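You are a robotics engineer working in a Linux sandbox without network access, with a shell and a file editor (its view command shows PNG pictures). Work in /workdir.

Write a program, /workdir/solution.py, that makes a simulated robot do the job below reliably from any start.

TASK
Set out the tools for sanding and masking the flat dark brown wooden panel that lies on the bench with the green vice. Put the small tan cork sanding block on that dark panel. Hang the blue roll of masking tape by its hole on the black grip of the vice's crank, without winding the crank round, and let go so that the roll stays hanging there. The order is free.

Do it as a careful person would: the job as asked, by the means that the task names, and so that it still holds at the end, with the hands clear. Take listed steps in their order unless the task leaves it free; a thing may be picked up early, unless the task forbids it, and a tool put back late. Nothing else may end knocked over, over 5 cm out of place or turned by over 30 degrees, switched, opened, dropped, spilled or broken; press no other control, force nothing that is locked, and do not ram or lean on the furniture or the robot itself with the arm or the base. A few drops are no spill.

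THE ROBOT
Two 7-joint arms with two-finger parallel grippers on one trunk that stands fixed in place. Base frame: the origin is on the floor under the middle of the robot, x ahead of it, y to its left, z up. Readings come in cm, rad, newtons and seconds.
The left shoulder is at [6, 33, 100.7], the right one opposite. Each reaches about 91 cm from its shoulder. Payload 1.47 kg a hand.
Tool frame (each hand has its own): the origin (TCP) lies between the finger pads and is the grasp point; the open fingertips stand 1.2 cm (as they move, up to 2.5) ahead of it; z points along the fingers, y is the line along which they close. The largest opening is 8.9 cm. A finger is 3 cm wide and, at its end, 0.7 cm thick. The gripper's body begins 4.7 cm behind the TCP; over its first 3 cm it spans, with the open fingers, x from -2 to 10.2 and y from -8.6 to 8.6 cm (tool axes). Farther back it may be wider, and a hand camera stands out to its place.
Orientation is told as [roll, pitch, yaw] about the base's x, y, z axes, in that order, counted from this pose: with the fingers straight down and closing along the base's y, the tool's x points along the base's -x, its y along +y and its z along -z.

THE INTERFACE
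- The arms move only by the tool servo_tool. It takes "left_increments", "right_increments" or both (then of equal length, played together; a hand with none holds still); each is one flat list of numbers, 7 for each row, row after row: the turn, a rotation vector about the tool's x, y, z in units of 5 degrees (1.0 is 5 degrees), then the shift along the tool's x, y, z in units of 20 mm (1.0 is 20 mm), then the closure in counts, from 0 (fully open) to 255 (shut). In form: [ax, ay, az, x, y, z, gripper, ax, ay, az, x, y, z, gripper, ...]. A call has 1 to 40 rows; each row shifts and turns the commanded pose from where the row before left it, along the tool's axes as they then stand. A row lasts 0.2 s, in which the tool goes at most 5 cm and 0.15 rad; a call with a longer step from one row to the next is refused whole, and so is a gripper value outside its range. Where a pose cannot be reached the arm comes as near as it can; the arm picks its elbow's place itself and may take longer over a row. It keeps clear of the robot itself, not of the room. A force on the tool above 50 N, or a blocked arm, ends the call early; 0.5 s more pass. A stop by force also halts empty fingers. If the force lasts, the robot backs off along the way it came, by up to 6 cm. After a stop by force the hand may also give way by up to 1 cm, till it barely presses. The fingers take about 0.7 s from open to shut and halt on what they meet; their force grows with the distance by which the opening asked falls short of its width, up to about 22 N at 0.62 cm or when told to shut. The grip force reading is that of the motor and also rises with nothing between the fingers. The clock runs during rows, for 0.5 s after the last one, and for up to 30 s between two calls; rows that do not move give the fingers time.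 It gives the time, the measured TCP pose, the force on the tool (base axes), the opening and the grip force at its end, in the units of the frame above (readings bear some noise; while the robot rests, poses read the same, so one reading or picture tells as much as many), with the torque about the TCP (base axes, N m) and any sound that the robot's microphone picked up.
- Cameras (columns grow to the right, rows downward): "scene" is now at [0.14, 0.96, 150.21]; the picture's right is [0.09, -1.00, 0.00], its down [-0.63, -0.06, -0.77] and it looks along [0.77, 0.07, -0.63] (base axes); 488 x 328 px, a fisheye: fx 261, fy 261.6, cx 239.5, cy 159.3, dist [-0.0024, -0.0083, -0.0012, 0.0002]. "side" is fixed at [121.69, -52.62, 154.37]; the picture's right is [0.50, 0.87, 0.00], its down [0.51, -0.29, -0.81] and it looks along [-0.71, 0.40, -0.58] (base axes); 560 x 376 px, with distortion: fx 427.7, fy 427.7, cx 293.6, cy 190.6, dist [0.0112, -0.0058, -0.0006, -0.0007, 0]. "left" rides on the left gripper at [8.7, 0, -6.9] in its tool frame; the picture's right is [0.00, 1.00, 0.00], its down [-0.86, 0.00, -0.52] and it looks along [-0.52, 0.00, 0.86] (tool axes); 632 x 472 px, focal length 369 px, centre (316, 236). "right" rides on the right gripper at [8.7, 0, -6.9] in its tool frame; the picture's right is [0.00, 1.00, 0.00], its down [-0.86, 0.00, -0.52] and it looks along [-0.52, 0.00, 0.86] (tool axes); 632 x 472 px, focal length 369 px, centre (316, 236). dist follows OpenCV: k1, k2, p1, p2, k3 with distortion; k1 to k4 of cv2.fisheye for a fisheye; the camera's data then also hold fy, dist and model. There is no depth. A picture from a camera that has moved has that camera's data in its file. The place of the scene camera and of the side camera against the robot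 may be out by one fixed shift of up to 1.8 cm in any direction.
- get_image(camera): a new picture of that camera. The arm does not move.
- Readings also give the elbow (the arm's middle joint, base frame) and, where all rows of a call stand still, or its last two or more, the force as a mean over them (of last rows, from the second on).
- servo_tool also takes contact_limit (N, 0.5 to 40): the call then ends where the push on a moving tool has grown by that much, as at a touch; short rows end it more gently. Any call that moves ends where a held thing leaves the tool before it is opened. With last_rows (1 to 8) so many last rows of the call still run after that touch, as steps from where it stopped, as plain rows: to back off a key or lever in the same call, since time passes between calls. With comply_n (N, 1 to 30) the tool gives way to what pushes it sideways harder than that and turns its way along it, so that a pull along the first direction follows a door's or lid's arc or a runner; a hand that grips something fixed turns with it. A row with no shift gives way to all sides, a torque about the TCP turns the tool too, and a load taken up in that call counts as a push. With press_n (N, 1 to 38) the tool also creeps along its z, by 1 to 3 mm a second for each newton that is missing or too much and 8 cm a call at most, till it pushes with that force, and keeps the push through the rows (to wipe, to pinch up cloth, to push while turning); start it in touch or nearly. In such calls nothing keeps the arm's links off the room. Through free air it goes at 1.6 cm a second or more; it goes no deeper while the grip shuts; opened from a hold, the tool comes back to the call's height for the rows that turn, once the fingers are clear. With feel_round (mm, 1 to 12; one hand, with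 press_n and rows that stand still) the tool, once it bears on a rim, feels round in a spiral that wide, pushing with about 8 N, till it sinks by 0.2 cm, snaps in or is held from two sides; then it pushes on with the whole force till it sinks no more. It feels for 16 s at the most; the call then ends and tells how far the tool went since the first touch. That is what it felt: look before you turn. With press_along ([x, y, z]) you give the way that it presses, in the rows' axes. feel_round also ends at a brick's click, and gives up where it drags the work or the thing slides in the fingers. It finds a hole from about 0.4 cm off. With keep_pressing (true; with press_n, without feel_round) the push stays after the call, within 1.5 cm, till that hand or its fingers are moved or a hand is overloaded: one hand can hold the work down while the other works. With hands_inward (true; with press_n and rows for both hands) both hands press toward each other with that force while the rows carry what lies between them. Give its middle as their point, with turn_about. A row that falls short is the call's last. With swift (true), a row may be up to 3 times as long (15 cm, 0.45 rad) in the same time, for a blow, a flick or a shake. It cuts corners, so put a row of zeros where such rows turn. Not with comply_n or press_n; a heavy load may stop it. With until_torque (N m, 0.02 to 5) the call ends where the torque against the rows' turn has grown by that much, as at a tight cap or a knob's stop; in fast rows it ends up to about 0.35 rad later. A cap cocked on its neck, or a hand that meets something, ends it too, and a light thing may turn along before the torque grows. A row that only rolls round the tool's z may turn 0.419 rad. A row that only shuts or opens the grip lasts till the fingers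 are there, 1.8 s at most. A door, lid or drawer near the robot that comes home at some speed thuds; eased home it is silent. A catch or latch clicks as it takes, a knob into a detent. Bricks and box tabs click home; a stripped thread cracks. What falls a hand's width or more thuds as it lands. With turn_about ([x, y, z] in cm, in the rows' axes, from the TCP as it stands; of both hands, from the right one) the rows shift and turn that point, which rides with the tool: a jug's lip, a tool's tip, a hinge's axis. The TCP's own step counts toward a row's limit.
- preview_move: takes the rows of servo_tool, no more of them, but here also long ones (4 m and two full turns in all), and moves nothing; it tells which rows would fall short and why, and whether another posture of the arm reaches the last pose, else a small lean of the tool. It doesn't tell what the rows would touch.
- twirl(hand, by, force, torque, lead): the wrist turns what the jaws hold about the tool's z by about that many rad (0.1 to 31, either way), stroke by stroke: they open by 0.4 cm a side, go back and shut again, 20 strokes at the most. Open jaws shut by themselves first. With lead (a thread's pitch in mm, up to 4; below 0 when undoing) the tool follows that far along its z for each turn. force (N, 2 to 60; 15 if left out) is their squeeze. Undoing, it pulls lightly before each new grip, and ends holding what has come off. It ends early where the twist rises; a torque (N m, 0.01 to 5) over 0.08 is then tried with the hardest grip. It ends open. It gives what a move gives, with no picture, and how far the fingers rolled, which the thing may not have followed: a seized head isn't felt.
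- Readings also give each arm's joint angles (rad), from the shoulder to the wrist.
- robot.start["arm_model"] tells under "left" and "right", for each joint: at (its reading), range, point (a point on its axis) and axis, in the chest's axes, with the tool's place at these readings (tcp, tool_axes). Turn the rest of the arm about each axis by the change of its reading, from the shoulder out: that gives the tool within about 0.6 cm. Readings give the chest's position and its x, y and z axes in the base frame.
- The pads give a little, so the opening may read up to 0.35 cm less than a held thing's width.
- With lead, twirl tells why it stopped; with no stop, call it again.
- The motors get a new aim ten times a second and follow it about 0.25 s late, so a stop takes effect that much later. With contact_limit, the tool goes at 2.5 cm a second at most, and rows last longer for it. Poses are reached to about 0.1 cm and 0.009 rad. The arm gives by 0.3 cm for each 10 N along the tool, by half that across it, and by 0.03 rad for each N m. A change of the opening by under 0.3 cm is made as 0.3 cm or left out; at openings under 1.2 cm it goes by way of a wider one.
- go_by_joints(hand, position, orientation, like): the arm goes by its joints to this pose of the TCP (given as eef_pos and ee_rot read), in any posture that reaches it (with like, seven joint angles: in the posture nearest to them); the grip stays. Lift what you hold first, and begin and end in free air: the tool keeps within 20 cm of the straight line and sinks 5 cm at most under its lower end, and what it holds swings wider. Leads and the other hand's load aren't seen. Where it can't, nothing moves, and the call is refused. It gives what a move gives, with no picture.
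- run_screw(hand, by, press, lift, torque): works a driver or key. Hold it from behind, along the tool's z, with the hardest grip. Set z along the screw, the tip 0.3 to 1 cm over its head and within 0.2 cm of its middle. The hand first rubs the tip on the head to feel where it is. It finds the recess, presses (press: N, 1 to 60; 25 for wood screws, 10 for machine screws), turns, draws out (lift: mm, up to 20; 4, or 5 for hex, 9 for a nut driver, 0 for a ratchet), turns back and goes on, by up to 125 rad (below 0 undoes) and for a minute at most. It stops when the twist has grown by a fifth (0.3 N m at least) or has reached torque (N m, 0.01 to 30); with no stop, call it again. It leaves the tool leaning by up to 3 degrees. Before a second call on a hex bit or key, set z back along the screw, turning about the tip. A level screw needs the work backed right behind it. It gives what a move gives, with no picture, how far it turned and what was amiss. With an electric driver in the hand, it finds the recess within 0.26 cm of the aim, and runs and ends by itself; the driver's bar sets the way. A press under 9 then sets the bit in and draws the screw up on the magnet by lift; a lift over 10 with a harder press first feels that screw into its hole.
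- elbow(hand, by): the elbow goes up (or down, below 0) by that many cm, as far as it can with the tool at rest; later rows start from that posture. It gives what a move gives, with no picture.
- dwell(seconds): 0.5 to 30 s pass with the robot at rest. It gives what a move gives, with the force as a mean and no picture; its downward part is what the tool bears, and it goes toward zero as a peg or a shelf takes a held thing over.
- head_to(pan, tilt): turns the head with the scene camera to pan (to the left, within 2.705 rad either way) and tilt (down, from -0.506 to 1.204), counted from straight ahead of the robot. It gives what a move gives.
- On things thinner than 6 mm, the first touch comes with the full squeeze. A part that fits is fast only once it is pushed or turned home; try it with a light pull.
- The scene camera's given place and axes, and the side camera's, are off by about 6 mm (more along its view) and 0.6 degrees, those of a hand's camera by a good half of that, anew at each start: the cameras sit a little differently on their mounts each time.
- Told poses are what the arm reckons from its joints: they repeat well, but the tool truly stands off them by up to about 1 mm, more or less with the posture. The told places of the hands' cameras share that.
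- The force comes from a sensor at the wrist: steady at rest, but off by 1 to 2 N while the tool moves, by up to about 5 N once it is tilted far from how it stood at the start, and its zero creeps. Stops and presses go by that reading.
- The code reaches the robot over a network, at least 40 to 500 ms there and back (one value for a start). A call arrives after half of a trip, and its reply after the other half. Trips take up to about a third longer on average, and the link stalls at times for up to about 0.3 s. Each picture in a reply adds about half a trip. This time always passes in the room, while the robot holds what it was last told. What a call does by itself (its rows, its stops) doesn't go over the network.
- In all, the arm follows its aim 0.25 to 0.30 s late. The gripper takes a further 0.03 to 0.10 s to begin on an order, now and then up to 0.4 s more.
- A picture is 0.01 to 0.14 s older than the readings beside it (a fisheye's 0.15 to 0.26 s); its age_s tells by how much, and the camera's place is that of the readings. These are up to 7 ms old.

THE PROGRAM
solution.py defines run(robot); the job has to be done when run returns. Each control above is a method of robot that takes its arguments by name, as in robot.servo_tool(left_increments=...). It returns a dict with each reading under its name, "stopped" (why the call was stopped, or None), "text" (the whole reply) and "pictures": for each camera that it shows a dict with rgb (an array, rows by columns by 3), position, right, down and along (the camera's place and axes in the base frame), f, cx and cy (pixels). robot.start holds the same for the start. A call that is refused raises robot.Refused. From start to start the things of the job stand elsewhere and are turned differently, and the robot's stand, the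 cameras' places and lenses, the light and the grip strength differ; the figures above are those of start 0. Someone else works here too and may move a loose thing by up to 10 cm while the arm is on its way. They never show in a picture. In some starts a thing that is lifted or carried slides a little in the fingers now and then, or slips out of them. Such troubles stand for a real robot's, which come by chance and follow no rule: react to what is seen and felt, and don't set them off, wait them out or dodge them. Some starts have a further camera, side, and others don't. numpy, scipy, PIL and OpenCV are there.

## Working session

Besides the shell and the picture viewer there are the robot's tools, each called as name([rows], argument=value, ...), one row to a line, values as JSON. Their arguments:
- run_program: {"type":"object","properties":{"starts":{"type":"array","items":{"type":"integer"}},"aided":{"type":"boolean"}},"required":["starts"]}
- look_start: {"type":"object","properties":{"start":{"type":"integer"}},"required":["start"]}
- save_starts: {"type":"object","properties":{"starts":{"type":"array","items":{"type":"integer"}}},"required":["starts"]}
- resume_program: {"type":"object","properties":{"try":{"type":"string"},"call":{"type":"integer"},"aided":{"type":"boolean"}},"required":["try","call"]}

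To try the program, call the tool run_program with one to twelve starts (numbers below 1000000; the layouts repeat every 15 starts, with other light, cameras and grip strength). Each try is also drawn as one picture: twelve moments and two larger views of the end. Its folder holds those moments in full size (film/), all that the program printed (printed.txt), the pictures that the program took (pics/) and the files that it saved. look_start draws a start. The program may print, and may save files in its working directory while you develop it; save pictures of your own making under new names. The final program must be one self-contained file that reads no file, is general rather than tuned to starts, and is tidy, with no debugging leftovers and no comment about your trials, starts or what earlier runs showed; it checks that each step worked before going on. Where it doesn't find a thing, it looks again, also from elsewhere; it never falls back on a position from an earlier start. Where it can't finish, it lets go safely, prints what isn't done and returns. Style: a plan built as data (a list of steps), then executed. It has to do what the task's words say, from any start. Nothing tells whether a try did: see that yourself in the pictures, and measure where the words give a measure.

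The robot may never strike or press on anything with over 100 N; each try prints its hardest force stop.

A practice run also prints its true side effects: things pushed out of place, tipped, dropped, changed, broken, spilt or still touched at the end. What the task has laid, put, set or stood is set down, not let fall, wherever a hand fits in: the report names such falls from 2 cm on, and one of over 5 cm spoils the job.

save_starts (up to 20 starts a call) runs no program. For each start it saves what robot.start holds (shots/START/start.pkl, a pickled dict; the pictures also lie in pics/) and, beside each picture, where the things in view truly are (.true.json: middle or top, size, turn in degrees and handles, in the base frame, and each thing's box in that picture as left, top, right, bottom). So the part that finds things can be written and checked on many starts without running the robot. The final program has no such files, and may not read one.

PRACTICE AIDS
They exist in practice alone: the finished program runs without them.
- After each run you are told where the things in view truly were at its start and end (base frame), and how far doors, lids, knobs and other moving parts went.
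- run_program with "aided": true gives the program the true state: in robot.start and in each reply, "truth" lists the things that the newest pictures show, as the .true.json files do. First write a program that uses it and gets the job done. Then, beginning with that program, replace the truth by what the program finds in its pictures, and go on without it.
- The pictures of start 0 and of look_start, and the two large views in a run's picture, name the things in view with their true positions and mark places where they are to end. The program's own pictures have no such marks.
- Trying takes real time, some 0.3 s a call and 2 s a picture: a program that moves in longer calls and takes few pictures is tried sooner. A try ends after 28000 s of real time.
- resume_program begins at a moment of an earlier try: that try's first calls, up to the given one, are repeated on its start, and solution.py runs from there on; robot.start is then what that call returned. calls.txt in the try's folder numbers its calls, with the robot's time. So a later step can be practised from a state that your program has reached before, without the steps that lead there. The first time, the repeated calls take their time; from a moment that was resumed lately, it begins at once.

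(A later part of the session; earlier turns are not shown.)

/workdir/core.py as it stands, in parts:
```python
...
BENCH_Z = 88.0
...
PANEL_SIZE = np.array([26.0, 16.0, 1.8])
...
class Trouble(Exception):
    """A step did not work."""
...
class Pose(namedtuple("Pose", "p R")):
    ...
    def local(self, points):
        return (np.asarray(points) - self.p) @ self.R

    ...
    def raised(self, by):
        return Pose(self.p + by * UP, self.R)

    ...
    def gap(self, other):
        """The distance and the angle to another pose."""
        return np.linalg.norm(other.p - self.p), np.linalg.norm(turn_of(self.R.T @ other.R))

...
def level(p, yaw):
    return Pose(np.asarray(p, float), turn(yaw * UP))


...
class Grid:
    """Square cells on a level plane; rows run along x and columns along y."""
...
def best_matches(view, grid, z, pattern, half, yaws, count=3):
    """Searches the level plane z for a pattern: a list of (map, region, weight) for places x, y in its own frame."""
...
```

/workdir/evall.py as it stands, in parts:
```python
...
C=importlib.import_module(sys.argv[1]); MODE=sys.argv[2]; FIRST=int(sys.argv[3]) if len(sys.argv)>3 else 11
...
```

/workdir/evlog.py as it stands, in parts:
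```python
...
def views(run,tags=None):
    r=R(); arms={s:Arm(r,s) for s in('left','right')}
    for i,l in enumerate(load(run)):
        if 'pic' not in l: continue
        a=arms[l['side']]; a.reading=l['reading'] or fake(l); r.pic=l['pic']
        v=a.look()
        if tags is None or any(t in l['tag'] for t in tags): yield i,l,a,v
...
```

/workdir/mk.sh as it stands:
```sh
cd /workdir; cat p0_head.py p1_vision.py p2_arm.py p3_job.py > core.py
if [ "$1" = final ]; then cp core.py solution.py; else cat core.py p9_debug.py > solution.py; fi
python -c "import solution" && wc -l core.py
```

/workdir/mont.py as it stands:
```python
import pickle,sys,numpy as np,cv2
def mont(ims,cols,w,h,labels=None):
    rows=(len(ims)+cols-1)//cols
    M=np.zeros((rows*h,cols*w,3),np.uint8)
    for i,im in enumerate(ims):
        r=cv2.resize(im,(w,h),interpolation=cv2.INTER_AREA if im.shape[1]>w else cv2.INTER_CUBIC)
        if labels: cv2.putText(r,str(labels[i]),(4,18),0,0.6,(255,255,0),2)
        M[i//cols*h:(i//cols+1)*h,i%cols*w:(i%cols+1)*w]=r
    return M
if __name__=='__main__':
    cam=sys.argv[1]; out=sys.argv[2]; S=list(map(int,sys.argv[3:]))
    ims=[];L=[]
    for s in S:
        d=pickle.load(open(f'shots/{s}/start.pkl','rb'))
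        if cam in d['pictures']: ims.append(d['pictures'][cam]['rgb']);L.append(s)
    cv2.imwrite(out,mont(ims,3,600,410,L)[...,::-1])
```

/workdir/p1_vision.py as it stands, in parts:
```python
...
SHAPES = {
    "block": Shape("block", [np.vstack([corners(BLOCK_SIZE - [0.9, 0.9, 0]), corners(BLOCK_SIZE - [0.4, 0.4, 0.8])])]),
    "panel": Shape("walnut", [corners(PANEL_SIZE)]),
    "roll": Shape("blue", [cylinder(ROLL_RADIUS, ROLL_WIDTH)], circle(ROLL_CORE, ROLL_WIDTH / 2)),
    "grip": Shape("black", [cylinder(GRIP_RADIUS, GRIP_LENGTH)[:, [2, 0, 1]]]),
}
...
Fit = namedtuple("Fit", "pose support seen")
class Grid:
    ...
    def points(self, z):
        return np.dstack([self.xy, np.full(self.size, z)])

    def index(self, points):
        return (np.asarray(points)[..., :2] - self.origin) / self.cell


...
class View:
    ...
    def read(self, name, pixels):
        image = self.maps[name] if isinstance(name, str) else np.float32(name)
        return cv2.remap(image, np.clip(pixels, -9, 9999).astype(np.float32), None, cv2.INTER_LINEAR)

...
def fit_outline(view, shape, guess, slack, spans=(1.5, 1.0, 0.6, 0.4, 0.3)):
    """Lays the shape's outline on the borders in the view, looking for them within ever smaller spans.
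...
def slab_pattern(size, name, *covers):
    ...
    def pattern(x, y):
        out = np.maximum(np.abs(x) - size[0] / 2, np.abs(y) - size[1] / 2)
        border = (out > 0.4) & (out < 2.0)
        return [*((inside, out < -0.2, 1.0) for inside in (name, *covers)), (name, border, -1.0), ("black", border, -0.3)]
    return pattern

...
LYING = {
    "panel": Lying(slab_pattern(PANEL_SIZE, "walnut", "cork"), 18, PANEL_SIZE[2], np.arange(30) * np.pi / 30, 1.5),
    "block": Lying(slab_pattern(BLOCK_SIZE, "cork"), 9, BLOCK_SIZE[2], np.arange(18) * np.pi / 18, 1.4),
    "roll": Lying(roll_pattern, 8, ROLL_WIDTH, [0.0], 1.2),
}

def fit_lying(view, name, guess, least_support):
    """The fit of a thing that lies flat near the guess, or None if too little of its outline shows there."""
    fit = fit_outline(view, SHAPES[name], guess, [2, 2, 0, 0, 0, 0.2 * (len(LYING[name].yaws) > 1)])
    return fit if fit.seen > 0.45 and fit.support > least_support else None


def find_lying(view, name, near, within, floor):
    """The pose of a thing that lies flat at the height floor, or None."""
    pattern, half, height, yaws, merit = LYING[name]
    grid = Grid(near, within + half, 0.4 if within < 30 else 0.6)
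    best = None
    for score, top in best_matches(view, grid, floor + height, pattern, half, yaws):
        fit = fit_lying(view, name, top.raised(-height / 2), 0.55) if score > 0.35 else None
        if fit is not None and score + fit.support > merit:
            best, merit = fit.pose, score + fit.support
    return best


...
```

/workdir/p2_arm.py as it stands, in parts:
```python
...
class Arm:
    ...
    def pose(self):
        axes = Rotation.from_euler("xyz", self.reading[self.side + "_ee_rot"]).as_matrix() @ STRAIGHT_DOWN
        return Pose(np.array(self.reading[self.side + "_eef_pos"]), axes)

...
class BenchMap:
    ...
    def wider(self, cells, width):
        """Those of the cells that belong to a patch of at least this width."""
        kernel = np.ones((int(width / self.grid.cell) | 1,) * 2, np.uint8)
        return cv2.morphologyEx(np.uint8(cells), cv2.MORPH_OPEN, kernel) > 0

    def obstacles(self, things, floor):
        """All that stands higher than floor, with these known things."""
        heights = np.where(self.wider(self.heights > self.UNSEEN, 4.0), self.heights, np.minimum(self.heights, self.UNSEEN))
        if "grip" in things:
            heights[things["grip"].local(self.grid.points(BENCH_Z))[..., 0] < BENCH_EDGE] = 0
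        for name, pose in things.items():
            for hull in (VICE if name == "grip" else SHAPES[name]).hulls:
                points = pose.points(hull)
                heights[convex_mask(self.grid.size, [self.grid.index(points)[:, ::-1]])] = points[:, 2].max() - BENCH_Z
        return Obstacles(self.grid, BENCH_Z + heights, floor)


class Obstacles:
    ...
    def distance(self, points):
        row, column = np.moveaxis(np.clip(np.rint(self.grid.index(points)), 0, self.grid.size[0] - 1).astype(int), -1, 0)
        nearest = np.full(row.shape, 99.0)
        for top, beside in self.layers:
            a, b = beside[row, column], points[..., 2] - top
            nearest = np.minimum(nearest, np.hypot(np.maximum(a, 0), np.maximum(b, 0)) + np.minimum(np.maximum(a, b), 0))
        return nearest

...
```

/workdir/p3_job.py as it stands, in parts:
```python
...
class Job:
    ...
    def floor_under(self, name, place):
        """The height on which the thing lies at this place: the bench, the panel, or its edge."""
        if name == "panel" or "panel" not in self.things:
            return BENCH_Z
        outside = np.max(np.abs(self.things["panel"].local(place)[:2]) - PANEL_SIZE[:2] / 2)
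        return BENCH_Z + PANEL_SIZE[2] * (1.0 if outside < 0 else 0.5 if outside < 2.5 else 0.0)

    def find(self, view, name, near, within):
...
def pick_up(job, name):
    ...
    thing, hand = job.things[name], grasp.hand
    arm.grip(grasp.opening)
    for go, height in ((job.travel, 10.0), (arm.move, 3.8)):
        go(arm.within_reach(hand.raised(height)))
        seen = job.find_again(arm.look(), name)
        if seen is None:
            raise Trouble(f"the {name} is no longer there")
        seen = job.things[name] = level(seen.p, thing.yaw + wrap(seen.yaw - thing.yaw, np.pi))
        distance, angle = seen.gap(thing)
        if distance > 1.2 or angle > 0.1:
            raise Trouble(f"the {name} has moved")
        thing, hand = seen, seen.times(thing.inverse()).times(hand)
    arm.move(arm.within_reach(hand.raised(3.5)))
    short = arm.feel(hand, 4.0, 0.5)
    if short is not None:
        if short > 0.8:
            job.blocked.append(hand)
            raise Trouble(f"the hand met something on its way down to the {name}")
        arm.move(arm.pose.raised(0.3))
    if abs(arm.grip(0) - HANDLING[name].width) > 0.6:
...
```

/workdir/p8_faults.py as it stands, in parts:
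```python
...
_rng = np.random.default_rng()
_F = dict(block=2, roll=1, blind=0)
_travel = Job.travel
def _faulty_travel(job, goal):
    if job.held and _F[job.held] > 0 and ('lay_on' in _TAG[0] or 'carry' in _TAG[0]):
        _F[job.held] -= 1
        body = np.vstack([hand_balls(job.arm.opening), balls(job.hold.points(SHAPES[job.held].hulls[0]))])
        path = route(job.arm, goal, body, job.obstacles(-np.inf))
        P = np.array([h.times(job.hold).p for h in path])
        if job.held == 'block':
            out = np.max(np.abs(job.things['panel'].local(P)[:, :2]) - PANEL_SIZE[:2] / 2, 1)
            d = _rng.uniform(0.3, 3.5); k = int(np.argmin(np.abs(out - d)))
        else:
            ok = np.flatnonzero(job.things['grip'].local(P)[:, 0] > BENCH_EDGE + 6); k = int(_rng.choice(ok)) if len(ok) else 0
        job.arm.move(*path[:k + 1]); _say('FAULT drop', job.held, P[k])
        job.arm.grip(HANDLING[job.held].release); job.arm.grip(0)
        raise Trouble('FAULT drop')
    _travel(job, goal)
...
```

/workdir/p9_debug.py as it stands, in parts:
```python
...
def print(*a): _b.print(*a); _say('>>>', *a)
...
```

```bash
cd /workdir && python - <<'EOF'
import re
s=open('p1_vision.py').read()
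old=s[s.index('def fit_lying('):s.index('def find_lying(')]
new='''def fit_lying(view, name, guess, least_support):
    """The fit of a thing near the guess, flat or else propped on an edge; None if too little of its outline shows."""
    shape, turning = SHAPES[name], 0.2 * (len(LYING[name].yaws) > 1)
    fit = fit_outline(view, shape, guess, [2, 2, 0, 0, 0, turning])
    if name != "panel" and fit.support < 0.85:
        propped = fit_outline(view, shape, fit.pose.raised(PANEL_SIZE[2] / 2), [1, 1, 0.3, 0.3, 0.2, turning])
        fit = max(fit, propped._replace(support=propped.support - 0.15), key=lambda fit: fit.support)
    return fit if fit.seen > 0.45 and fit.support > least_support else None


'''
s=s.replace(old,new)
s=s.replace('''        return [*((inside, out < -0.2, 1.0) for inside in (name, *covers)), (name, border, -1.0), ("black", border, -0.3)]
''','''        inside = [(material, out < -0.2, 1.0) for material in (name, *covers)]
        return [*inside, (name, border, -1.0), ("black", border, -0.3)]
''')
s=s.replace('"""The pose of a thing that lies flat at the height floor, or None."""','"""The pose of a thing that lies at the height floor, or None."""')
open('p1_vision.py','w').write(s)

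s=open('p2_arm.py').read()
s=s.replace('''        heights = np.where(self.wider(self.heights > self.UNSEEN, 4.0), self.heights, np.minimum(self.heights, self.UNSEEN))
''','''        tall = self.wider(self.heights > self.UNSEEN, 4.0)
        heights = np.where(tall, self.heights, np.minimum(self.heights, self.UNSEEN))
''')
s=s.replace('''        row, column = np.moveaxis(np.clip(np.rint(self.grid.index(points)), 0, self.grid.size[0] - 1).astype(int), -1, 0)
        nearest = np.full(row.shape, 99.0)
        for top, beside in self.layers:
            a, b = beside[row, column], points[..., 2] - top
            nearest = np.minimum(nearest, np.hypot(np.maximum(a, 0), np.maximum(b, 0)) + np.minimum(np.maximum(a, b), 0))
''','''        cells = np.clip(np.rint(self.grid.index(points)), 0, self.grid.size[0] - 1).astype(int)
        nearest = np.full(cells.shape[:-1], 99.0)
        for top, distances in self.layers:
            beside, above = distances[cells[..., 0], cells[..., 1]], points[..., 2] - top
            outside = np.hypot(np.maximum(beside, 0), np.maximum(above, 0))
            nearest = np.minimum(nearest, outside + np.minimum(np.maximum(beside, above), 0))
''')
open('p2_arm.py','w').write(s)

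s=open('p3_job.py').read()
s=s.replace('''        """The height on which the thing lies at this place: the bench, the panel, or its edge."""
''','''        """The height on which the thing lies at this place: that of the bench or of the panel."""
''')
s=s.replace('''        outside = np.max(np.abs(self.things["panel"].local(place)[:2]) - PANEL_SIZE[:2] / 2)
        return BENCH_Z + PANEL_SIZE[2] * (1.0 if outside < 0 else 0.5 if outside < 2.5 else 0.0)
''','''        inside = np.all(np.abs(self.things["panel"].local(place)[:2]) < PANEL_SIZE[:2] / 2 - 0.3)
        return BENCH_Z + PANEL_SIZE[2] * inside
''')
s=s.replace('''        distance, angle = seen.gap(thing)
        if distance > 1.2 or angle > 0.1:
            raise Trouble(f"the {name} has moved")
''','''        if np.linalg.norm((seen.p - thing.p)[:2]) > 1.2 or seen.gap(thing)[1] > 0.1:
            raise Trouble(f"the {name} has moved")
''')
open('p3_job.py','w').write(s)
EOF
awk 'length>120{print FILENAME": "FNR}' p[0-3]*.py; sh mk.sh; grep -n "things\[" p3_job.py | head -50; cat evall.py | head -60
```

```text
1218 core.py
141:        inside = np.all(np.abs(self.things["panel"].local(place)[:2]) < PANEL_SIZE[:2] / 2 - 0.3)
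153:        last = self.things[name]
173:                self.things[name] = pose
213:        thing, handling = self.things[name], HANDLING[name]
223:        spots = list(panel_spots(self.things["panel"])) if name == "block" else None
245:        grip = self.things["grip"]
275:            self.things[self.held], self.held = level(self.arm.pose.times(self.hold).p, 0), None
280:        self.things[name] = self.arm.pose.times(self.hold)
291:            room = np.minimum(room, self.things["grip"].local(places)[:, 0] - BENCH_EDGE - 1)
344:                job.things["grip"] = grip
356:        last = job.things[name]
358:        if name in seen and np.linalg.norm(job.things[name].p - last.p) < 12:
372:    thing, hand = job.things[name], grasp.hand
379:        seen = job.things[name] = level(seen.p, thing.yaw + wrap(seen.yaw - thing.yaw, np.pi))
394:    del job.things[name]
405:    job.set_down(list(panel_spots(job.things["panel"])), BENCH_Z + PANEL_SIZE[2])
411:    if panel_margin(job.things["panel"], job.things["block"]) < 0.3:
428:    arm, inward = job.arm, job.things["grip"].R[:, 0]
450:    grip = job.things["grip"]
459:            job.things["roll"], job.hanging = fit.pose, True
"""usage: evall.py module gain [first_run]"""
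import sys,glob,pickle,importlib,numpy as np,cv2
from multiprocessing import Pool
from showlog import load
cv2.setNumThreads(1)
C=importlib.import_module(sys.argv[1]); MODE=sys.argv[2]; FIRST=int(sys.argv[3]) if len(sys.argv)>3 else 11
TN={'block':'cork sanding block','panel':'walnut top panel','roll':'masking tape'}
START=pickle.load(open('shots/0/start.pkl','rb'))
class R:
    start=START
    def get_image(s,camera): return {'pictures':{camera:s.pic}}
def alter(rgb,i,rng):
    if MODE=='0': return rgb
    g=float(MODE[1:]) 
    if MODE[0]=='g': G=g
    if MODE[0]=='c': G=np.array([g,1,1/g])
    if MODE[0]=='f': G=g if i==0 else 1/g**.5
    if MODE[0]=='s':
        a=rng.uniform(0,6.3); y,x=np.mgrid[:rgb.shape[0],:rgb.shape[1]]
        G=(g**np.tanh(((x-316)*np.cos(a)+(y-200)*np.sin(a))/200))[...,None]
    return np.uint8(np.clip((rgb+12.)*G-12,0,255))
def one(run):
    r=R(); arms={s:C.Arm(r,s) for s in('left','right')}; rows=[]; rng=np.random.default_rng(1); grip=None
    L=load(run)
    for l in L:
        t=l.get('truth',{}).get('bench vice crank')
        if t: grip=C.level(t['handles'][0],C.yaw_of(t['axis']))
    for i,l in enumerate(L):
        if 'pic' not in l: continue
        a=arms[l['side']]; a.reading=l['reading']; r.pic=dict(l['pic'],rgb=alter(l['pic']['rgb'],i,rng)); v=a.look(); key=(run[5:],i)
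        survey=any(t in l['tag'] for t in('locate','check_on','choose')) or i==0
        if 'measure_grip' in l['tag'] and i in(1,2):
            g=C.find_grip(v,C.level(grip.p+[2,2,0],grip.yaw+.2))
            rows.append(('grip',key,None if g is None else g.gap(grip)[0]))
        if i==0:
            g=C.find_vice(v); rows.append(('vice',key,None if g is None else g.gap(grip)[0]/10))
        for name,(pattern,half,height,yaws,merit) in C.LYING.items():
            t=l['truth'].get(TN[name]); P=C.level(t['centre'],np.radians(t['yaw']+90*(name=='block'))) if t else None
            flat=t and t['tilt']%180<3
            if survey:
                c=P.p if t else np.array([999,999,0.]); well=False
                if flat and c[2]<92:
                    pts=P.points(C.SHAPES[name].hulls[0]); vis=v.sample('clear',pts[None])>.9
                    well=vis.mean()>.85 and np.linalg.norm(c[:2]-v.camera.p[:2])<.75*(v.camera.p[2]-88)
                floor=88+(1.8 if name=='block' and abs(c[2]-91.5)<.3 else 0)
                ax=v.camera.R[:,2]; near=v.camera.p+ax*(88-v.camera.p[2])/ax[2]; good,bad=(0,0,9),(0,0,9)
                for score,top in C.best_matches(v,C.Grid(near,45+half,0.6),floor+height,pattern,half,yaws):
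                    if score>0.3:
                        f=C.fit_outline(v,C.SHAPES[name],top.raised(-height/2),[2,2,0,0,0,0.2*(len(yaws)>1)])
                        d=np.linalg.norm(f.pose.p[:2]-c[:2])
                        if f.seen<=.45: continue
                        e=(score+f.support,f.support,d)
                        if d<1.5: good=max(good,e)
                        elif d>6 and f.support>.55: bad=max(bad,e)
                if well: rows.append(('find '+name,key,good))
                if bad[0]: rows.append(('false '+name,key,bad))
            elif flat and name!='panel' and (name in l['tag'] or (name=='block' and 'lay_on' in l['tag'])) and a.pose.p[2]<106:
                if abs(a.opening-C.HANDLING[name].width)<.35:
                    h=a.pose
                    if name=='roll': P=C.level(P.p,C.yaw_and_lean(h.R)[0])
```

```bash
cd /workdir && python - <<'EOF'
s=open('p1_vision.py').read()
old=s[s.index('def fit_lying('):s.index('def find_lying(')]
new='''def fit_lying(view, name, guess, least_support):
    """The fit of a thing near the guess, or None if too little of its outline shows there.

    It lies flat, or else propped on an edge; the pose is given as level either way.
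    """
    shape, turning = SHAPES[name], 0.2 * (len(LYING[name].yaws) > 1)
    fit = fit_outline(view, shape, guess, [2, 2, 0, 0, 0, turning])
    if name != "panel" and fit.support < 0.85:
        pose, support, seen = fit_outline(view, shape, fit.pose.raised(0.9), [1, 1, 0.3, 0.3, 0.2, turning])
        if support - 0.15 > fit.support:
            fit = Fit(level(pose.p, pose.yaw), support - 0.15, seen)
    return fit if fit.seen > 0.45 and fit.support > least_support else None


'''
s=s.replace(old,new)
open('p1_vision.py','w').write(s)
s=open('evall.py').read()
s=s.replace("""f=C.fit_outline(v,C.SHAPES[name],top.raised(-height/2),[2,2,0,0,0,0.2*(len(yaws)>1)])
                        d=""","""f=C.fit_lying(v,name,top.raised(-height/2),-1)
                        if f is None: continue
                        d=""")
open('evall.py','w').write(s)
EOF
sh mk.sh; sed -n 60,100p evall.py; time python evall.py core 0
```

```text
1222 core.py
                    h=a.pose
                    if name=='roll': P=C.level(P.p,C.yaw_and_lean(h.R)[0])
                    f=C.fit_outline(v,C.SHAPES[name],C.Pose(P.p+P.R@[.7,0,.5],P.R),[1.5,0.2,0.8,0,0.15,0],(2.5,1.5,1.0,0.6,0.4,0.3))
                    rows.append(('hold '+name,key,(f.support,f.seen,np.linalg.norm(f.pose.p-P.p))))
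                elif np.linalg.norm(a.pose.p[:2]-P.p[:2])<6 and t['centre'][2]<90:
                    f=C.fit_outline(v,C.SHAPES[name],C.level(P.p+[.3,.3,0],P.yaw+.03),[2,2,0,0,0,.2*(name=='block')])
                    rows.append(('close '+name,key,(f.support,f.seen,np.linalg.norm(f.pose.p-P.p))))
    return rows
if __name__=='__main__':
    runs=[r[:-8] for r in sorted(glob.glob('runs/*/log.pkl')) if int(r[5:8])>=FIRST]
    runs=[r for r in runs if any(l.get('truth') for l in pickle.load(open(r+'/log.pkl','rb')))]
    with Pool(2) as p: rows=sum(p.map(one,runs,1),[])
    pickle.dump(rows,open(f'v/all_{sys.argv[1]}_{MODE}.pkl','wb'))
    def ks(k): return f'{k[0]}:{k[1]}'
    print('=====',sys.argv[1:])
    for kind in sorted({r[0] for r in rows}):
        S=[r for r in rows if r[0]==kind]
        if kind in('grip','vice'):
            d=[r[2] for r in S if r[2] is not None]; print(kind,len(S),'missed',[ks(r[1]) for r in S if r[2] is None][:6],'err %.2f max %.2f'%(np.median(d),max(d))); continue
        A=np.array([r[2] for r in S]); o=np.argsort(A[:,0]*(-1 if 'false' in kind else 1))
        extra=''
        if 'find' in kind: m=C.LYING[kind[5:]].merit; extra='fail %d'%np.sum((A[:,0]<m)|(A[:,1]<.55))
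        if 'false' in kind: m=C.LYING[kind[6:]].merit; extra='pass %d'%np.sum(A[:,0]>m)
        else: extra+=' p2/10/50 %s err50/98 %s'%(np.percentile(A[:,0],[2,10,50]).round(2),np.percentile(A[A[:,2]<9,2],[50,98]).round(2))
        print(kind,len(S),extra,' '.join('%s=%.2f'%(ks(S[j][1]),A[j,0]) for j in o[:4]))
===== ['core', '0']
close block 163  p2/10/50 [0.92 0.98 1.  ] err50/98 [0.08 0.27] 021_start197:9=0.90 022_start181:32=0.91 022_start180:14=0.92 022_start180:13=0.92
close roll 137  p2/10/50 [0.95 0.98 1.  ] err50/98 [0.1  0.22] 022_start187:32=0.93 013_start112:42=0.94 011_start22:15=0.95 021_start152:15=0.95
false block 14 pass 0 017_start163:3=1.37 022_start208:48=1.36 022_start208:44=1.33 022_start208:36=1.30
false panel 39 pass 0 011_start29:13=1.36 013_start119:19=1.36 013_start112:33=1.33 013_start112:51=1.33
find block 420 fail 0 p2/10/50 [1.76 1.84 1.95] err50/98 [0.2  0.58] 014_start130:4=1.66 022_start181:28=1.67 014_start130:5=1.73 021_start174:24=1.74
find panel 395 fail 1 p2/10/50 [1.66 1.82 1.95] err50/98 [0.19 0.49] 016_start139:5=1.48 017_start163:4=1.52 011_start15:4=1.53 014_start130:4=1.55
find roll 181 fail 0 p2/10/50 [1.73 1.79 1.91] err50/98 [0.2  0.53] 017_start153:0=1.70 014_start120:3=1.71 022_start180:17=1.73 022_start185:24=1.73
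grip 108 missed ['017_start152:2', '022_start194:1'] err 0.57 max 0.94
hold block 116  p2/10/50 [0.81 0.88 0.97] err50/98 [0.17 0.38] 017_start153:11=0.66 022_start181:27=0.74 022_start181:33=0.79 021_start209:13=0.86
hold roll 65  p2/10/50 [1. 1. 1.] err50/98 [0.24 0.35] 011_start15:22=1.00 011_start16:23=1.00 011_start19:29=1.00 011_start19:35=1.00
vice 54 missed [] err 0.94 max 1.22
real	3m10.196s
user	5m48.284s
sys	0m1.441s
```

```bash
cd /workdir && cat > evprop.py <<'EOF'
import sys,numpy as np
from evlog import *
R=[]
for run in sys.argv[1:]:
    for i,l,a,v in views(run,('locate','pick_up','check_on')):
        t=l['truth'].get('cork sanding block')
        if not t or a.opening<7 or t['tilt']<3: continue
        c=np.array(t['centre']); pattern,half,height,yaws,_=LYING['block']; best=(0,0,0,0)
        for score,top in best_matches(v,Grid(c,12+half,0.4),88+height,pattern,half,yaws):
            f=fit_lying(v,'block',top.raised(-height/2),0)
            if f and np.linalg.norm((f.pose.p-c)[:2])<2: best=max(best,(score+f.support,f.support,np.linalg.norm((f.pose.p-c)[:2]),f.pose.p[2]-c[2]))
        R.append((best,run[5:],i,l['tag']))
R.sort()
for r in R[:25]: print(np.array(r[0]),r[1:])
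print(len(R),np.percentile([r[0] for r in R],[10,50,90],axis=0))
EOF
python evprop.py runs/022_start*;  python showlog.py 017_start163:3 022_start208:48,44,36 022_start194:1
```

```text
[0 0 0 0] ('022_start208', 32, '32 locate block')
[0 0 0 0] ('022_start208', 36, '36 locate block')
[0 0 0 0] ('022_start208', 44, '44 locate block')
[0 0 0 0] ('022_start208', 48, '48 locate block')
[0 0 0 0] ('022_start208', 56, '56 locate block')
[0 0 0 0] ('022_start208', 60, '60 locate block')
[0 0 0 0] ('022_start208', 88, '88 check_on_panel ')
[0 0 0 0] ('022_start208', 93, '93 check_on_panel ')
[0 0 0 0] ('022_start208', 97, '97 check_on_panel ')
[0 0 0 0] ('022_start208', 103, '103 locate block')
[0 0 0 0] ('022_start208', 110, '110 locate block')
[0 0 0 0] ('022_start208', 118, '118 locate block')
[0 0 0 0] ('022_start208', 134, '134 locate block')
[0 0 0 0] ('022_start208', 142, '142 locate block')
[0 0 0 0] ('022_start208', 150, '150 locate block')
[0 0 0 0] ('022_start208', 158, '158 locate block')
[0 0 0 0] ('022_start208', 162, '162 locate block')
[1.41 0.85 0.21 0.06] ('022_start208', 29, '29 pick_up block')
[1.42 0.85 0.19 0.01] ('022_start208', 127, '127 pick_up block')
[1.43 0.83 0.16 0.08] ('022_start208', 168, '168 pick_up block')
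[1.44 0.83 0.2  0.08] ('022_start208', 53, '53 pick_up block')
[ 1.45  0.56  0.63 -1.  ] ('022_start208', 79, '79 locate roll')
[ 1.46  0.57  0.67 -1.  ] ('022_start208', 75, '75 locate roll')
[1.47 0.83 0.14 0.26] ('022_start208', 15, '15 pick_up block')
[1.47 0.83 0.13 0.26] ('022_start208', 20, '20 pick_up block')
201 [[ 1.44  0.72  0.05 -1.  ]
 [ 1.74  0.84  0.22  0.06]
 [ 1.84  0.91  0.34  0.23]]
```

View /workdir/v/a.png

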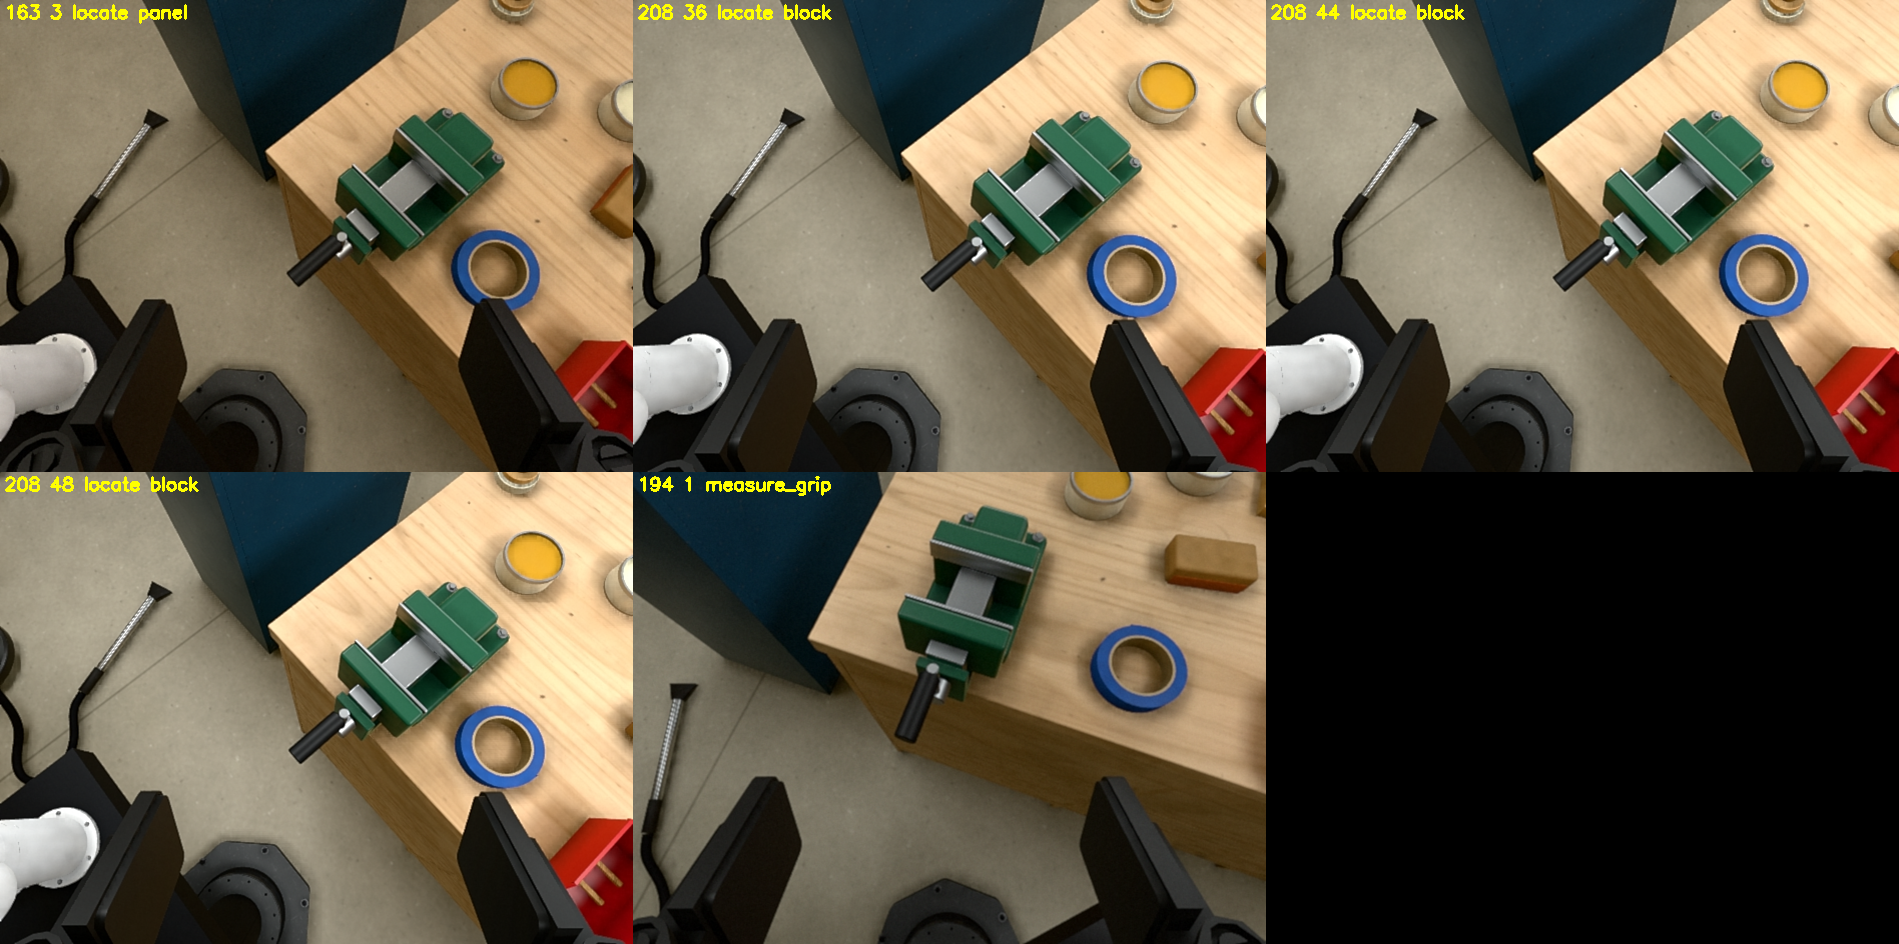

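```bash
cd /workdir && sed -i 's/_F = dict(block=2, roll=1, blind=0)/_F = dict(block=3, roll=0, blind=0)/; s/_rng.uniform(0.3, 3.5)/_rng.uniform(-0.5, 2.5)/' p8_faults.py && cat core.py p8_faults.py p9_debug.py > solution.py && python -c "import solution"
```

```text
(no output)
```

run_program(starts=[194,208,185,231,232,233], aided=true)

```text
start 194: the program ran to its end; ended at 283 s after 173 calls; force stops 0; side effects: none; picture: runs/023_start194/film.png
truly, at the start (base frame, cm): cork sanding block middle [53.3, -65.6, 89.7], turned -35.0 degrees; walnut top panel middle [33.8, -84.7, 88.9], turned -153.0 degrees; masking tape middle [44.2, -47.9, 89.2], turned 69.0 degrees; bench vice crank middle [49.4, -21.1, 97.3], turned to 0.0 degrees (shut 0.0, open 2400.0); bench vice jaw middle [55.0, -26.7, 95.4], slid to 0.0 (shut 0.0, open 6.0); parts bin middle [25.2, -63.2, 91.6], turned -135.0 degrees; wooden dowel middle [22.9, -59.9, 88.7], turned -135.0 degrees; wooden dowel middle [24.6, -63.1, 88.7], turned -135.0 degrees; parts bin middle [17.7, -70.6, 91.6], turned -135.0 degrees; brass spike middle [15.0, -67.7, 89.5], turned -135.0 degrees; brass spike middle [17.4, -70.3, 89.5], turned -135.0 degrees; wax tin middle [71.5, -58.6, 89.6], turned 45.0 degrees
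truly, at the end (base frame, cm): cork sanding block middle [33.9, -84.6, 91.5], turned -153.0 degrees; walnut top panel middle [33.8, -84.7, 88.9], turned -153.0 degrees; masking tape middle [47.8, -19.5, 97.3], turned 44.0 degrees; parts bin middle [25.2, -63.2, 91.6], turned -135.0 degrees; wooden dowel middle [22.9, -59.9, 88.7], turned -135.0 degrees; wooden dowel middle [24.6, -63.1, 88.7], turned -135.0 degrees; wooden dowel middle [26.9, -65.7, 88.7], turned -135.0 degrees; bench vice jaw middle [55.0, -26.7, 95.4], slid to 0.0 (shut 0.0, open 6.0)
truly, parts that move: bench vice crank turns from 0 (shut) to 2400 (open) degrees: 0 at the start, 0 to 0 on the way, 0 at the end; bench vice jaw slides from 0 (shut) to 60 (open) mm: 0 at the start, 0 to 0 on the way, 0 at the end; first woofer screw slides from 0 (shut) to 14 (open) mm: 0 at the start, 0 to 0 on the way, 0 at the end; fourth woofer screw slides from 0 (shut) to 14 (open) mm: 0 at the start, 0 to 0 on the way, 0 at the end
While trying to put the cork block on the dark panel: the block has moved
While trying to put the cork block on the dark panel: FAULT drop
While trying to put the cork block on the dark panel: the fingers missed the block
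While trying to put the cork block on the dark panel: the fingers missed the block
While trying to put the cork block on the dark panel: FAULT drop
While trying to put the cork block on the dark panel: FAULT drop
Done: get ready and find the vice
Done: put the cork block on the dark panel
Done: hang the roll of tape on the crank's grip
Done: take the hands clear

start 208: the program ran to its end; ended at 296 s after 194 calls; force stops 0; side effects: none; picture: runs/023_start208/film.png
truly, at the start (base frame, cm): cork sanding block middle [90.0, -7.4, 89.7], turned -86.0 degrees; walnut top panel middle [84.3, -30.4, 88.9], turned 74.0 degrees; masking tape middle [67.0, -1.1, 89.2], turned 4.0 degrees; bench vice crank middle [49.9, 15.0, 97.3], turned to 0.0 degrees (shut 0.0, open 2400.0); bench vice jaw middle [57.8, 15.0, 95.4], slid to 0.0 (shut 0.0, open 6.0); wooden dowel middle [58.5, -20.0, 88.7], turned -90.0 degrees; parts bin middle [62.5, -20.7, 91.6], turned -90.0 degrees; wooden dowel middle [62.0, -21.1, 88.7], turned -90.0 degrees; brass spike middle [58.5, -31.1, 89.5], turned -90.0 degrees; wooden dowel middle [65.5, -21.3, 88.7], turned -90.0 degrees; brass spike middle [62.0, -31.2, 89.5], turned -90.0 degrees; parts bin middle [62.5, -31.2, 91.6], turned -90.0 degrees; brass spike middle [65.5, -31.0, 89.5], turned -90.0 degrees; rubber foot middle [58.5, -41.7, 88.8], turned -90.0 degrees
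truly, at the end (base frame, cm): cork sanding block middle [84.6, -30.3, 91.5], turned -111.0 degrees; walnut top panel middle [84.3, -30.4, 88.9], turned 74.0 degrees; masking tape middle [47.5, 15.0, 97.3], turned -91.0 degrees
truly, parts that move: bench vice crank turns from 0 (shut) to 2400 (open) degrees: 0 at the start, 0 to 0 on the way, 0 at the end; bench vice jaw slides from 0 (shut) to 60 (open) mm: 0 at the start, 0 to 0 on the way, 0 at the end; first woofer screw slides from 0 (shut) to 14 (open) mm: 0 at the start, 0 to 0 on the way, 0 at the end; fourth woofer screw slides from 0 (shut) to 14 (open) mm: 0 at the start, 0 to 0 on the way, 0 at the end
While trying to put the cork block on the dark panel: stopped in row 6 (right hand): the held thing left the tool; the commanded pose is now the measured one
While trying to put the cork block on the dark panel: the block slid down in the fingers
While trying to put the cork block on the dark panel: FAULT drop
While trying to put the cork block on the dark panel: stopped in row 3 (right hand): the held thing left the tool; the commanded pose is now the measured one
While trying to put the cork block on the dark panel: FAULT drop
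While trying to put the cork block on the dark panel: stopped in row 4 (right hand): the held thing left the tool; the commanded pose is now the measured one
While trying to put the cork block on the dark panel: stopped in row 6 (right hand): the held thing left the tool; the commanded pose is now the measured one
While trying to hang the roll of tape on the crank's grip: stopped in row 5 (right hand): the held thing left the tool; the commanded pose is now the measured one
Done: get ready and find the vice
Done: put the cork block on the dark panel
Done: hang the roll of tape on the crank's grip
Done: take the hands clear

start 185: the program ran to its end; ended at 236 s after 151 calls; force stops 0; side effects: none; picture: runs/023_start185/film.png
truly, at the start (base frame, cm): cork sanding block middle [82.1, 2.7, 89.7], turned 79.0 degrees; walnut top panel middle [78.7, -16.8, 88.9], turned 96.0 degrees; masking tape middle [59.2, -3.6, 89.2], turned 62.0 degrees; bench vice crank middle [44.9, 20.0, 97.3], turned to 0.0 degrees (shut 0.0, open 2400.0); bench vice jaw middle [52.8, 20.0, 95.4], slid to 0.0 (shut 0.0, open 6.0); wooden dowel middle [53.5, -17.5, 88.7], turned -90.0 degrees; parts bin middle [57.5, -18.2, 91.6], turned -90.0 degrees; wooden dowel middle [57.0, -18.6, 88.7], turned -90.0 degrees; brass spike middle [53.5, -28.6, 89.5], turned -90.0 degrees; wooden dowel middle [60.5, -18.8, 88.7], turned -90.0 degrees; parts bin middle [57.5, -28.7, 91.6], turned -90.0 degrees; brass spike middle [57.0, -28.7, 89.5], turned -90.0 degrees; brass spike middle [60.5, -28.5, 89.5], turned -90.0 degrees; rubber foot middle [53.5, -39.2, 88.8], turned -90.0 degrees; parts bin middle [57.5, -39.2, 91.6], turned -90.0 degrees; rubber foot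 middle [57.0, -39.8, 88.8], turned -90.0 degrees
truly, at the end (base frame, cm): cork sanding block middle [78.3, -16.8, 91.5], turned 96.0 degrees; walnut top panel middle [78.7, -16.8, 88.9], turned 96.0 degrees; masking tape middle [42.5, 20.0, 97.2], turned 89.0 degrees; first woofer screw middle [68.3, -64.4, 104.3], slid to 0.0 (shut 0.0, open 1.4); rubber foot middle [53.5, -39.2, 88.8], turned -90.0 degrees; bench vice crank middle [44.9, 20.0, 97.3], turned to 0.0 degrees (shut 0.0, open 2400.0)
truly, parts that move: bench vice crank turns from 0 (shut) to 2400 (open) degrees: 0 at the start, 0 to 0 on the way, 0 at the end; bench vice jaw slides from 0 (shut) to 60 (open) mm: 0 at the start, 0 to 0 on the way, 0 at the end; first woofer screw slides from 0 (shut) to 14 (open) mm: 0 at the start, 0 to 0 on the way, 0 at the end
While trying to put the cork block on the dark panel: FAULT drop
While trying to put the cork block on the dark panel: FAULT drop
While trying to put the cork block on the dark panel: the block has moved
While trying to put the cork block on the dark panel: FAULT drop
While trying to put the cork block on the dark panel: the fingers missed the block
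Done: get ready and find the vice
Done: put the cork block on the dark panel
Done: hang the roll of tape on the crank's grip
Done: take the hands clear

start 231: the program ran to its end; ended at 184 s after 125 calls; force stops 0; side effects: none; picture: runs/023_start231/film.png
truly, at the start (base frame, cm): cork sanding block middle [76.1, 4.3, 89.7], turned -60.0 degrees; walnut top panel middle [80.8, -17.9, 88.9], turned 95.0 degrees; masking tape middle [60.5, -3.4, 89.2], turned 138.0 degrees; bench vice crank middle [44.9, 15.0, 97.3], turned to 0.0 degrees (shut 0.0, open 2400.0); bench vice jaw middle [52.8, 15.0, 95.4], slid to 0.0 (shut 0.0, open 6.0); wooden dowel middle [53.5, -18.5, 88.7], turned -90.0 degrees; parts bin middle [57.5, -19.2, 91.6], turned -90.0 degrees; wooden dowel middle [57.0, -19.6, 88.7], turned -90.0 degrees; brass spike middle [53.5, -29.6, 89.5], turned -90.0 degrees; wooden dowel middle [60.5, -19.8, 88.7], turned -90.0 degrees; parts bin middle [57.5, -29.7, 91.6], turned -90.0 degrees; brass spike middle [57.0, -29.7, 89.5], turned -90.0 degrees; brass spike middle [60.5, -29.5, 89.5], turned -90.0 degrees; rubber foot middle [53.5, -40.2, 88.8], turned -90.0 degrees; parts bin middle [57.5, -40.2, 91.6], turned -90.0 degrees; rubber foot middle [57.0, -40.8, 88.8], turned -90.0 degrees
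truly, at the end (base frame, cm): cork sanding block middle [80.7, -17.7, 91.5], turned -86.0 degrees; walnut top panel middle [80.8, -17.9, 88.9], turned 95.0 degrees; masking tape middle [42.7, 15.0, 97.2], turned 90.0 degrees; rubber foot middle [53.5, -40.2, 88.8], turned -90.0 degrees
truly, parts that move: bench vice crank turns from 0 (shut) to 2400 (open) degrees: 0 at the start, 0 to 0 on the way, 0 at the end; bench vice jaw slides from 0 (shut) to 60 (open) mm: 0 at the start, 0 to 0 on the way, 0 at the end
While trying to put the cork block on the dark panel: FAULT drop
While trying to put the cork block on the dark panel: FAULT drop
While trying to put the cork block on the dark panel: FAULT drop
Done: get ready and find the vice
Done: put the cork block on the dark panel
Done: hang the roll of tape on the crank's grip
Done: take the hands clear

start 232: the program ran to its end; ended at 244 s after 157 calls; force stops 0; side effects: none; picture: runs/023_start232/film.png
truly, at the start (base frame, cm): cork sanding block middle [74.5, -4.4, 89.7], turned -86.0 degrees; walnut top panel middle [77.9, -48.7, 88.9], turned 77.0 degrees; masking tape middle [54.2, -11.2, 89.2], turned 93.0 degrees; bench vice crank middle [44.9, 15.0, 97.3], turned to 0.0 degrees (shut 0.0, open 2400.0); bench vice jaw middle [52.8, 15.0, 95.4], slid to 0.0 (shut 0.0, open 6.0); wooden dowel middle [53.5, -31.3, 88.7], turned -90.0 degrees; parts bin middle [57.5, -32.0, 91.6], turned -90.0 degrees; wooden dowel middle [57.0, -32.4, 88.7], turned -90.0 degrees; wooden dowel middle [60.5, -32.6, 88.7], turned -90.0 degrees; brass spike middle [53.5, -42.4, 89.5], turned -90.0 degrees; parts bin middle [57.5, -42.5, 91.6], turned -90.0 degrees; brass spike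 middle [57.0, -42.5, 89.5], turned -90.0 degrees
truly, at the end (base frame, cm): cork sanding block middle [77.9, -48.7, 91.5], turned -103.0 degrees; walnut top panel middle [77.9, -48.7, 88.9], turned 77.0 degrees; masking tape middle [42.4, 15.0, 97.3], turned 89.0 degrees; rubber foot middle [53.5, -53.0, 88.8], turned -90.0 degrees; parts bin middle [57.5, -53.0, 91.6], turned -90.0 degrees; brass spike middle [53.5, -42.4, 89.5], turned -90.0 degrees; rubber foot middle [57.0, -53.6, 88.8], turned -90.0 degrees; parts bin middle [57.5, -42.5, 91.6], turned -90.0 degrees; brass spike middle [57.0, -42.5, 89.5], turned -90.0 degrees
truly, parts that move: bench vice crank turns from 0 (shut) to 2400 (open) degrees: 0 at the start, 0 to 0 on the way, 0 at the end; bench vice jaw slides from 0 (shut) to 60 (open) mm: 0 at the start, 0 to 0 on the way, 0 at the end; fourth woofer screw slides from 0 (shut) to 14 (open) mm: 0 at the start, 0 to 0 on the way, 0 at the end; third woofer screw slides from 0 (shut) to 14 (open) mm: 0 at the start, 0 to 0 on the way, 0 at the end; first woofer screw slides from 0 (shut) to 14 (open) mm: 0 at the start, 0 to 0 on the way, 0 at the end
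While trying to put the cork block on the dark panel: stopped in row 9 (right hand): the held thing left the tool; the commanded pose is now the measured one
While trying to put the cork block on the dark panel: FAULT drop
While trying to put the cork block on the dark panel: FAULT drop
While trying to put the cork block on the dark panel: the fingers missed the block
While trying to put the cork block on the dark panel: stopped in row 4 (right hand): the held thing left the tool; the commanded pose is now the measured one
Done: get ready and find the vice
Done: put the cork block on the dark panel
Done: hang the roll of tape on the crank's grip
Done: take the hands clear

start 233: the program ran to its end; ended at 195 s after 139 calls; force stops 0; side effects: none; picture: runs/023_start233/film.png
truly, at the start (base frame, cm): cork sanding block middle [81.1, -23.8, 89.7], turned 94.0 degrees; walnut top panel middle [80.1, -47.0, 88.9], turned 93.0 degrees; masking tape middle [58.6, -14.6, 89.2], turned -41.0 degrees; bench vice crank middle [44.9, 10.0, 97.3], turned to 0.0 degrees (shut 0.0, open 2400.0); bench vice jaw middle [52.8, 10.0, 95.4], slid to 0.0 (shut 0.0, open 6.0); wooden dowel middle [53.5, -29.4, 88.7], turned -90.0 degrees; parts bin middle [57.5, -30.1, 91.6], turned -90.0 degrees; wooden dowel middle [57.0, -30.5, 88.7], turned -90.0 degrees; brass spike middle [53.5, -40.5, 89.5], turned -90.0 degrees; wooden dowel middle [60.5, -30.7, 88.7], turned -90.0 degrees; brass spike middle [57.0, -40.6, 89.5], turned -90.0 degrees; parts bin middle [57.5, -40.6, 91.6], turned -90.0 degrees; brass spike middle [60.5, -40.4, 89.5], turned -90.0 degrees; rubber foot middle [53.5, -51.1, 88.8], turned -90.0 degrees
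truly, at the end (base frame, cm): cork sanding block middle [79.8, -47.3, 91.5], turned 93.0 degrees; walnut top panel middle [80.1, -47.0, 88.9], turned 93.0 degrees; masking tape middle [42.5, 10.0, 97.2], turned -92.0 degrees; rubber foot middle [53.5, -51.1, 88.8], turned -90.0 degrees; parts bin middle [57.5, -51.1, 91.6], turned -90.0 degrees; brass spike middle [53.5, -40.5, 89.5], turned -90.0 degrees; rubber foot middle [57.0, -51.7, 88.8], turned -90.0 degrees; parts bin middle [57.5, -40.6, 91.6], turned -90.0 degrees
truly, parts that move: bench vice crank turns from 0 (shut) to 2400 (open) degrees: 0 at the start, 0 to 0 on the way, 0 at the end; bench vice jaw slides from 0 (shut) to 60 (open) mm: 0 at the start, 0 to 0 on the way, 0 at the end; first woofer screw slides from 0 (shut) to 14 (open) mm: 0 at the start, 0 to 0 on the way, 0 at the end
While trying to put the cork block on the dark panel: FAULT drop
While trying to put the cork block on the dark panel: the block has moved
While trying to put the cork block on the dark panel: FAULT drop
While trying to put the cork block on the dark panel: FAULT drop
Done: get ready and find the vice
Done: put the cork block on the dark panel
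Done: hang the roll of tape on the crank's grip
Done: take the hands clear
```

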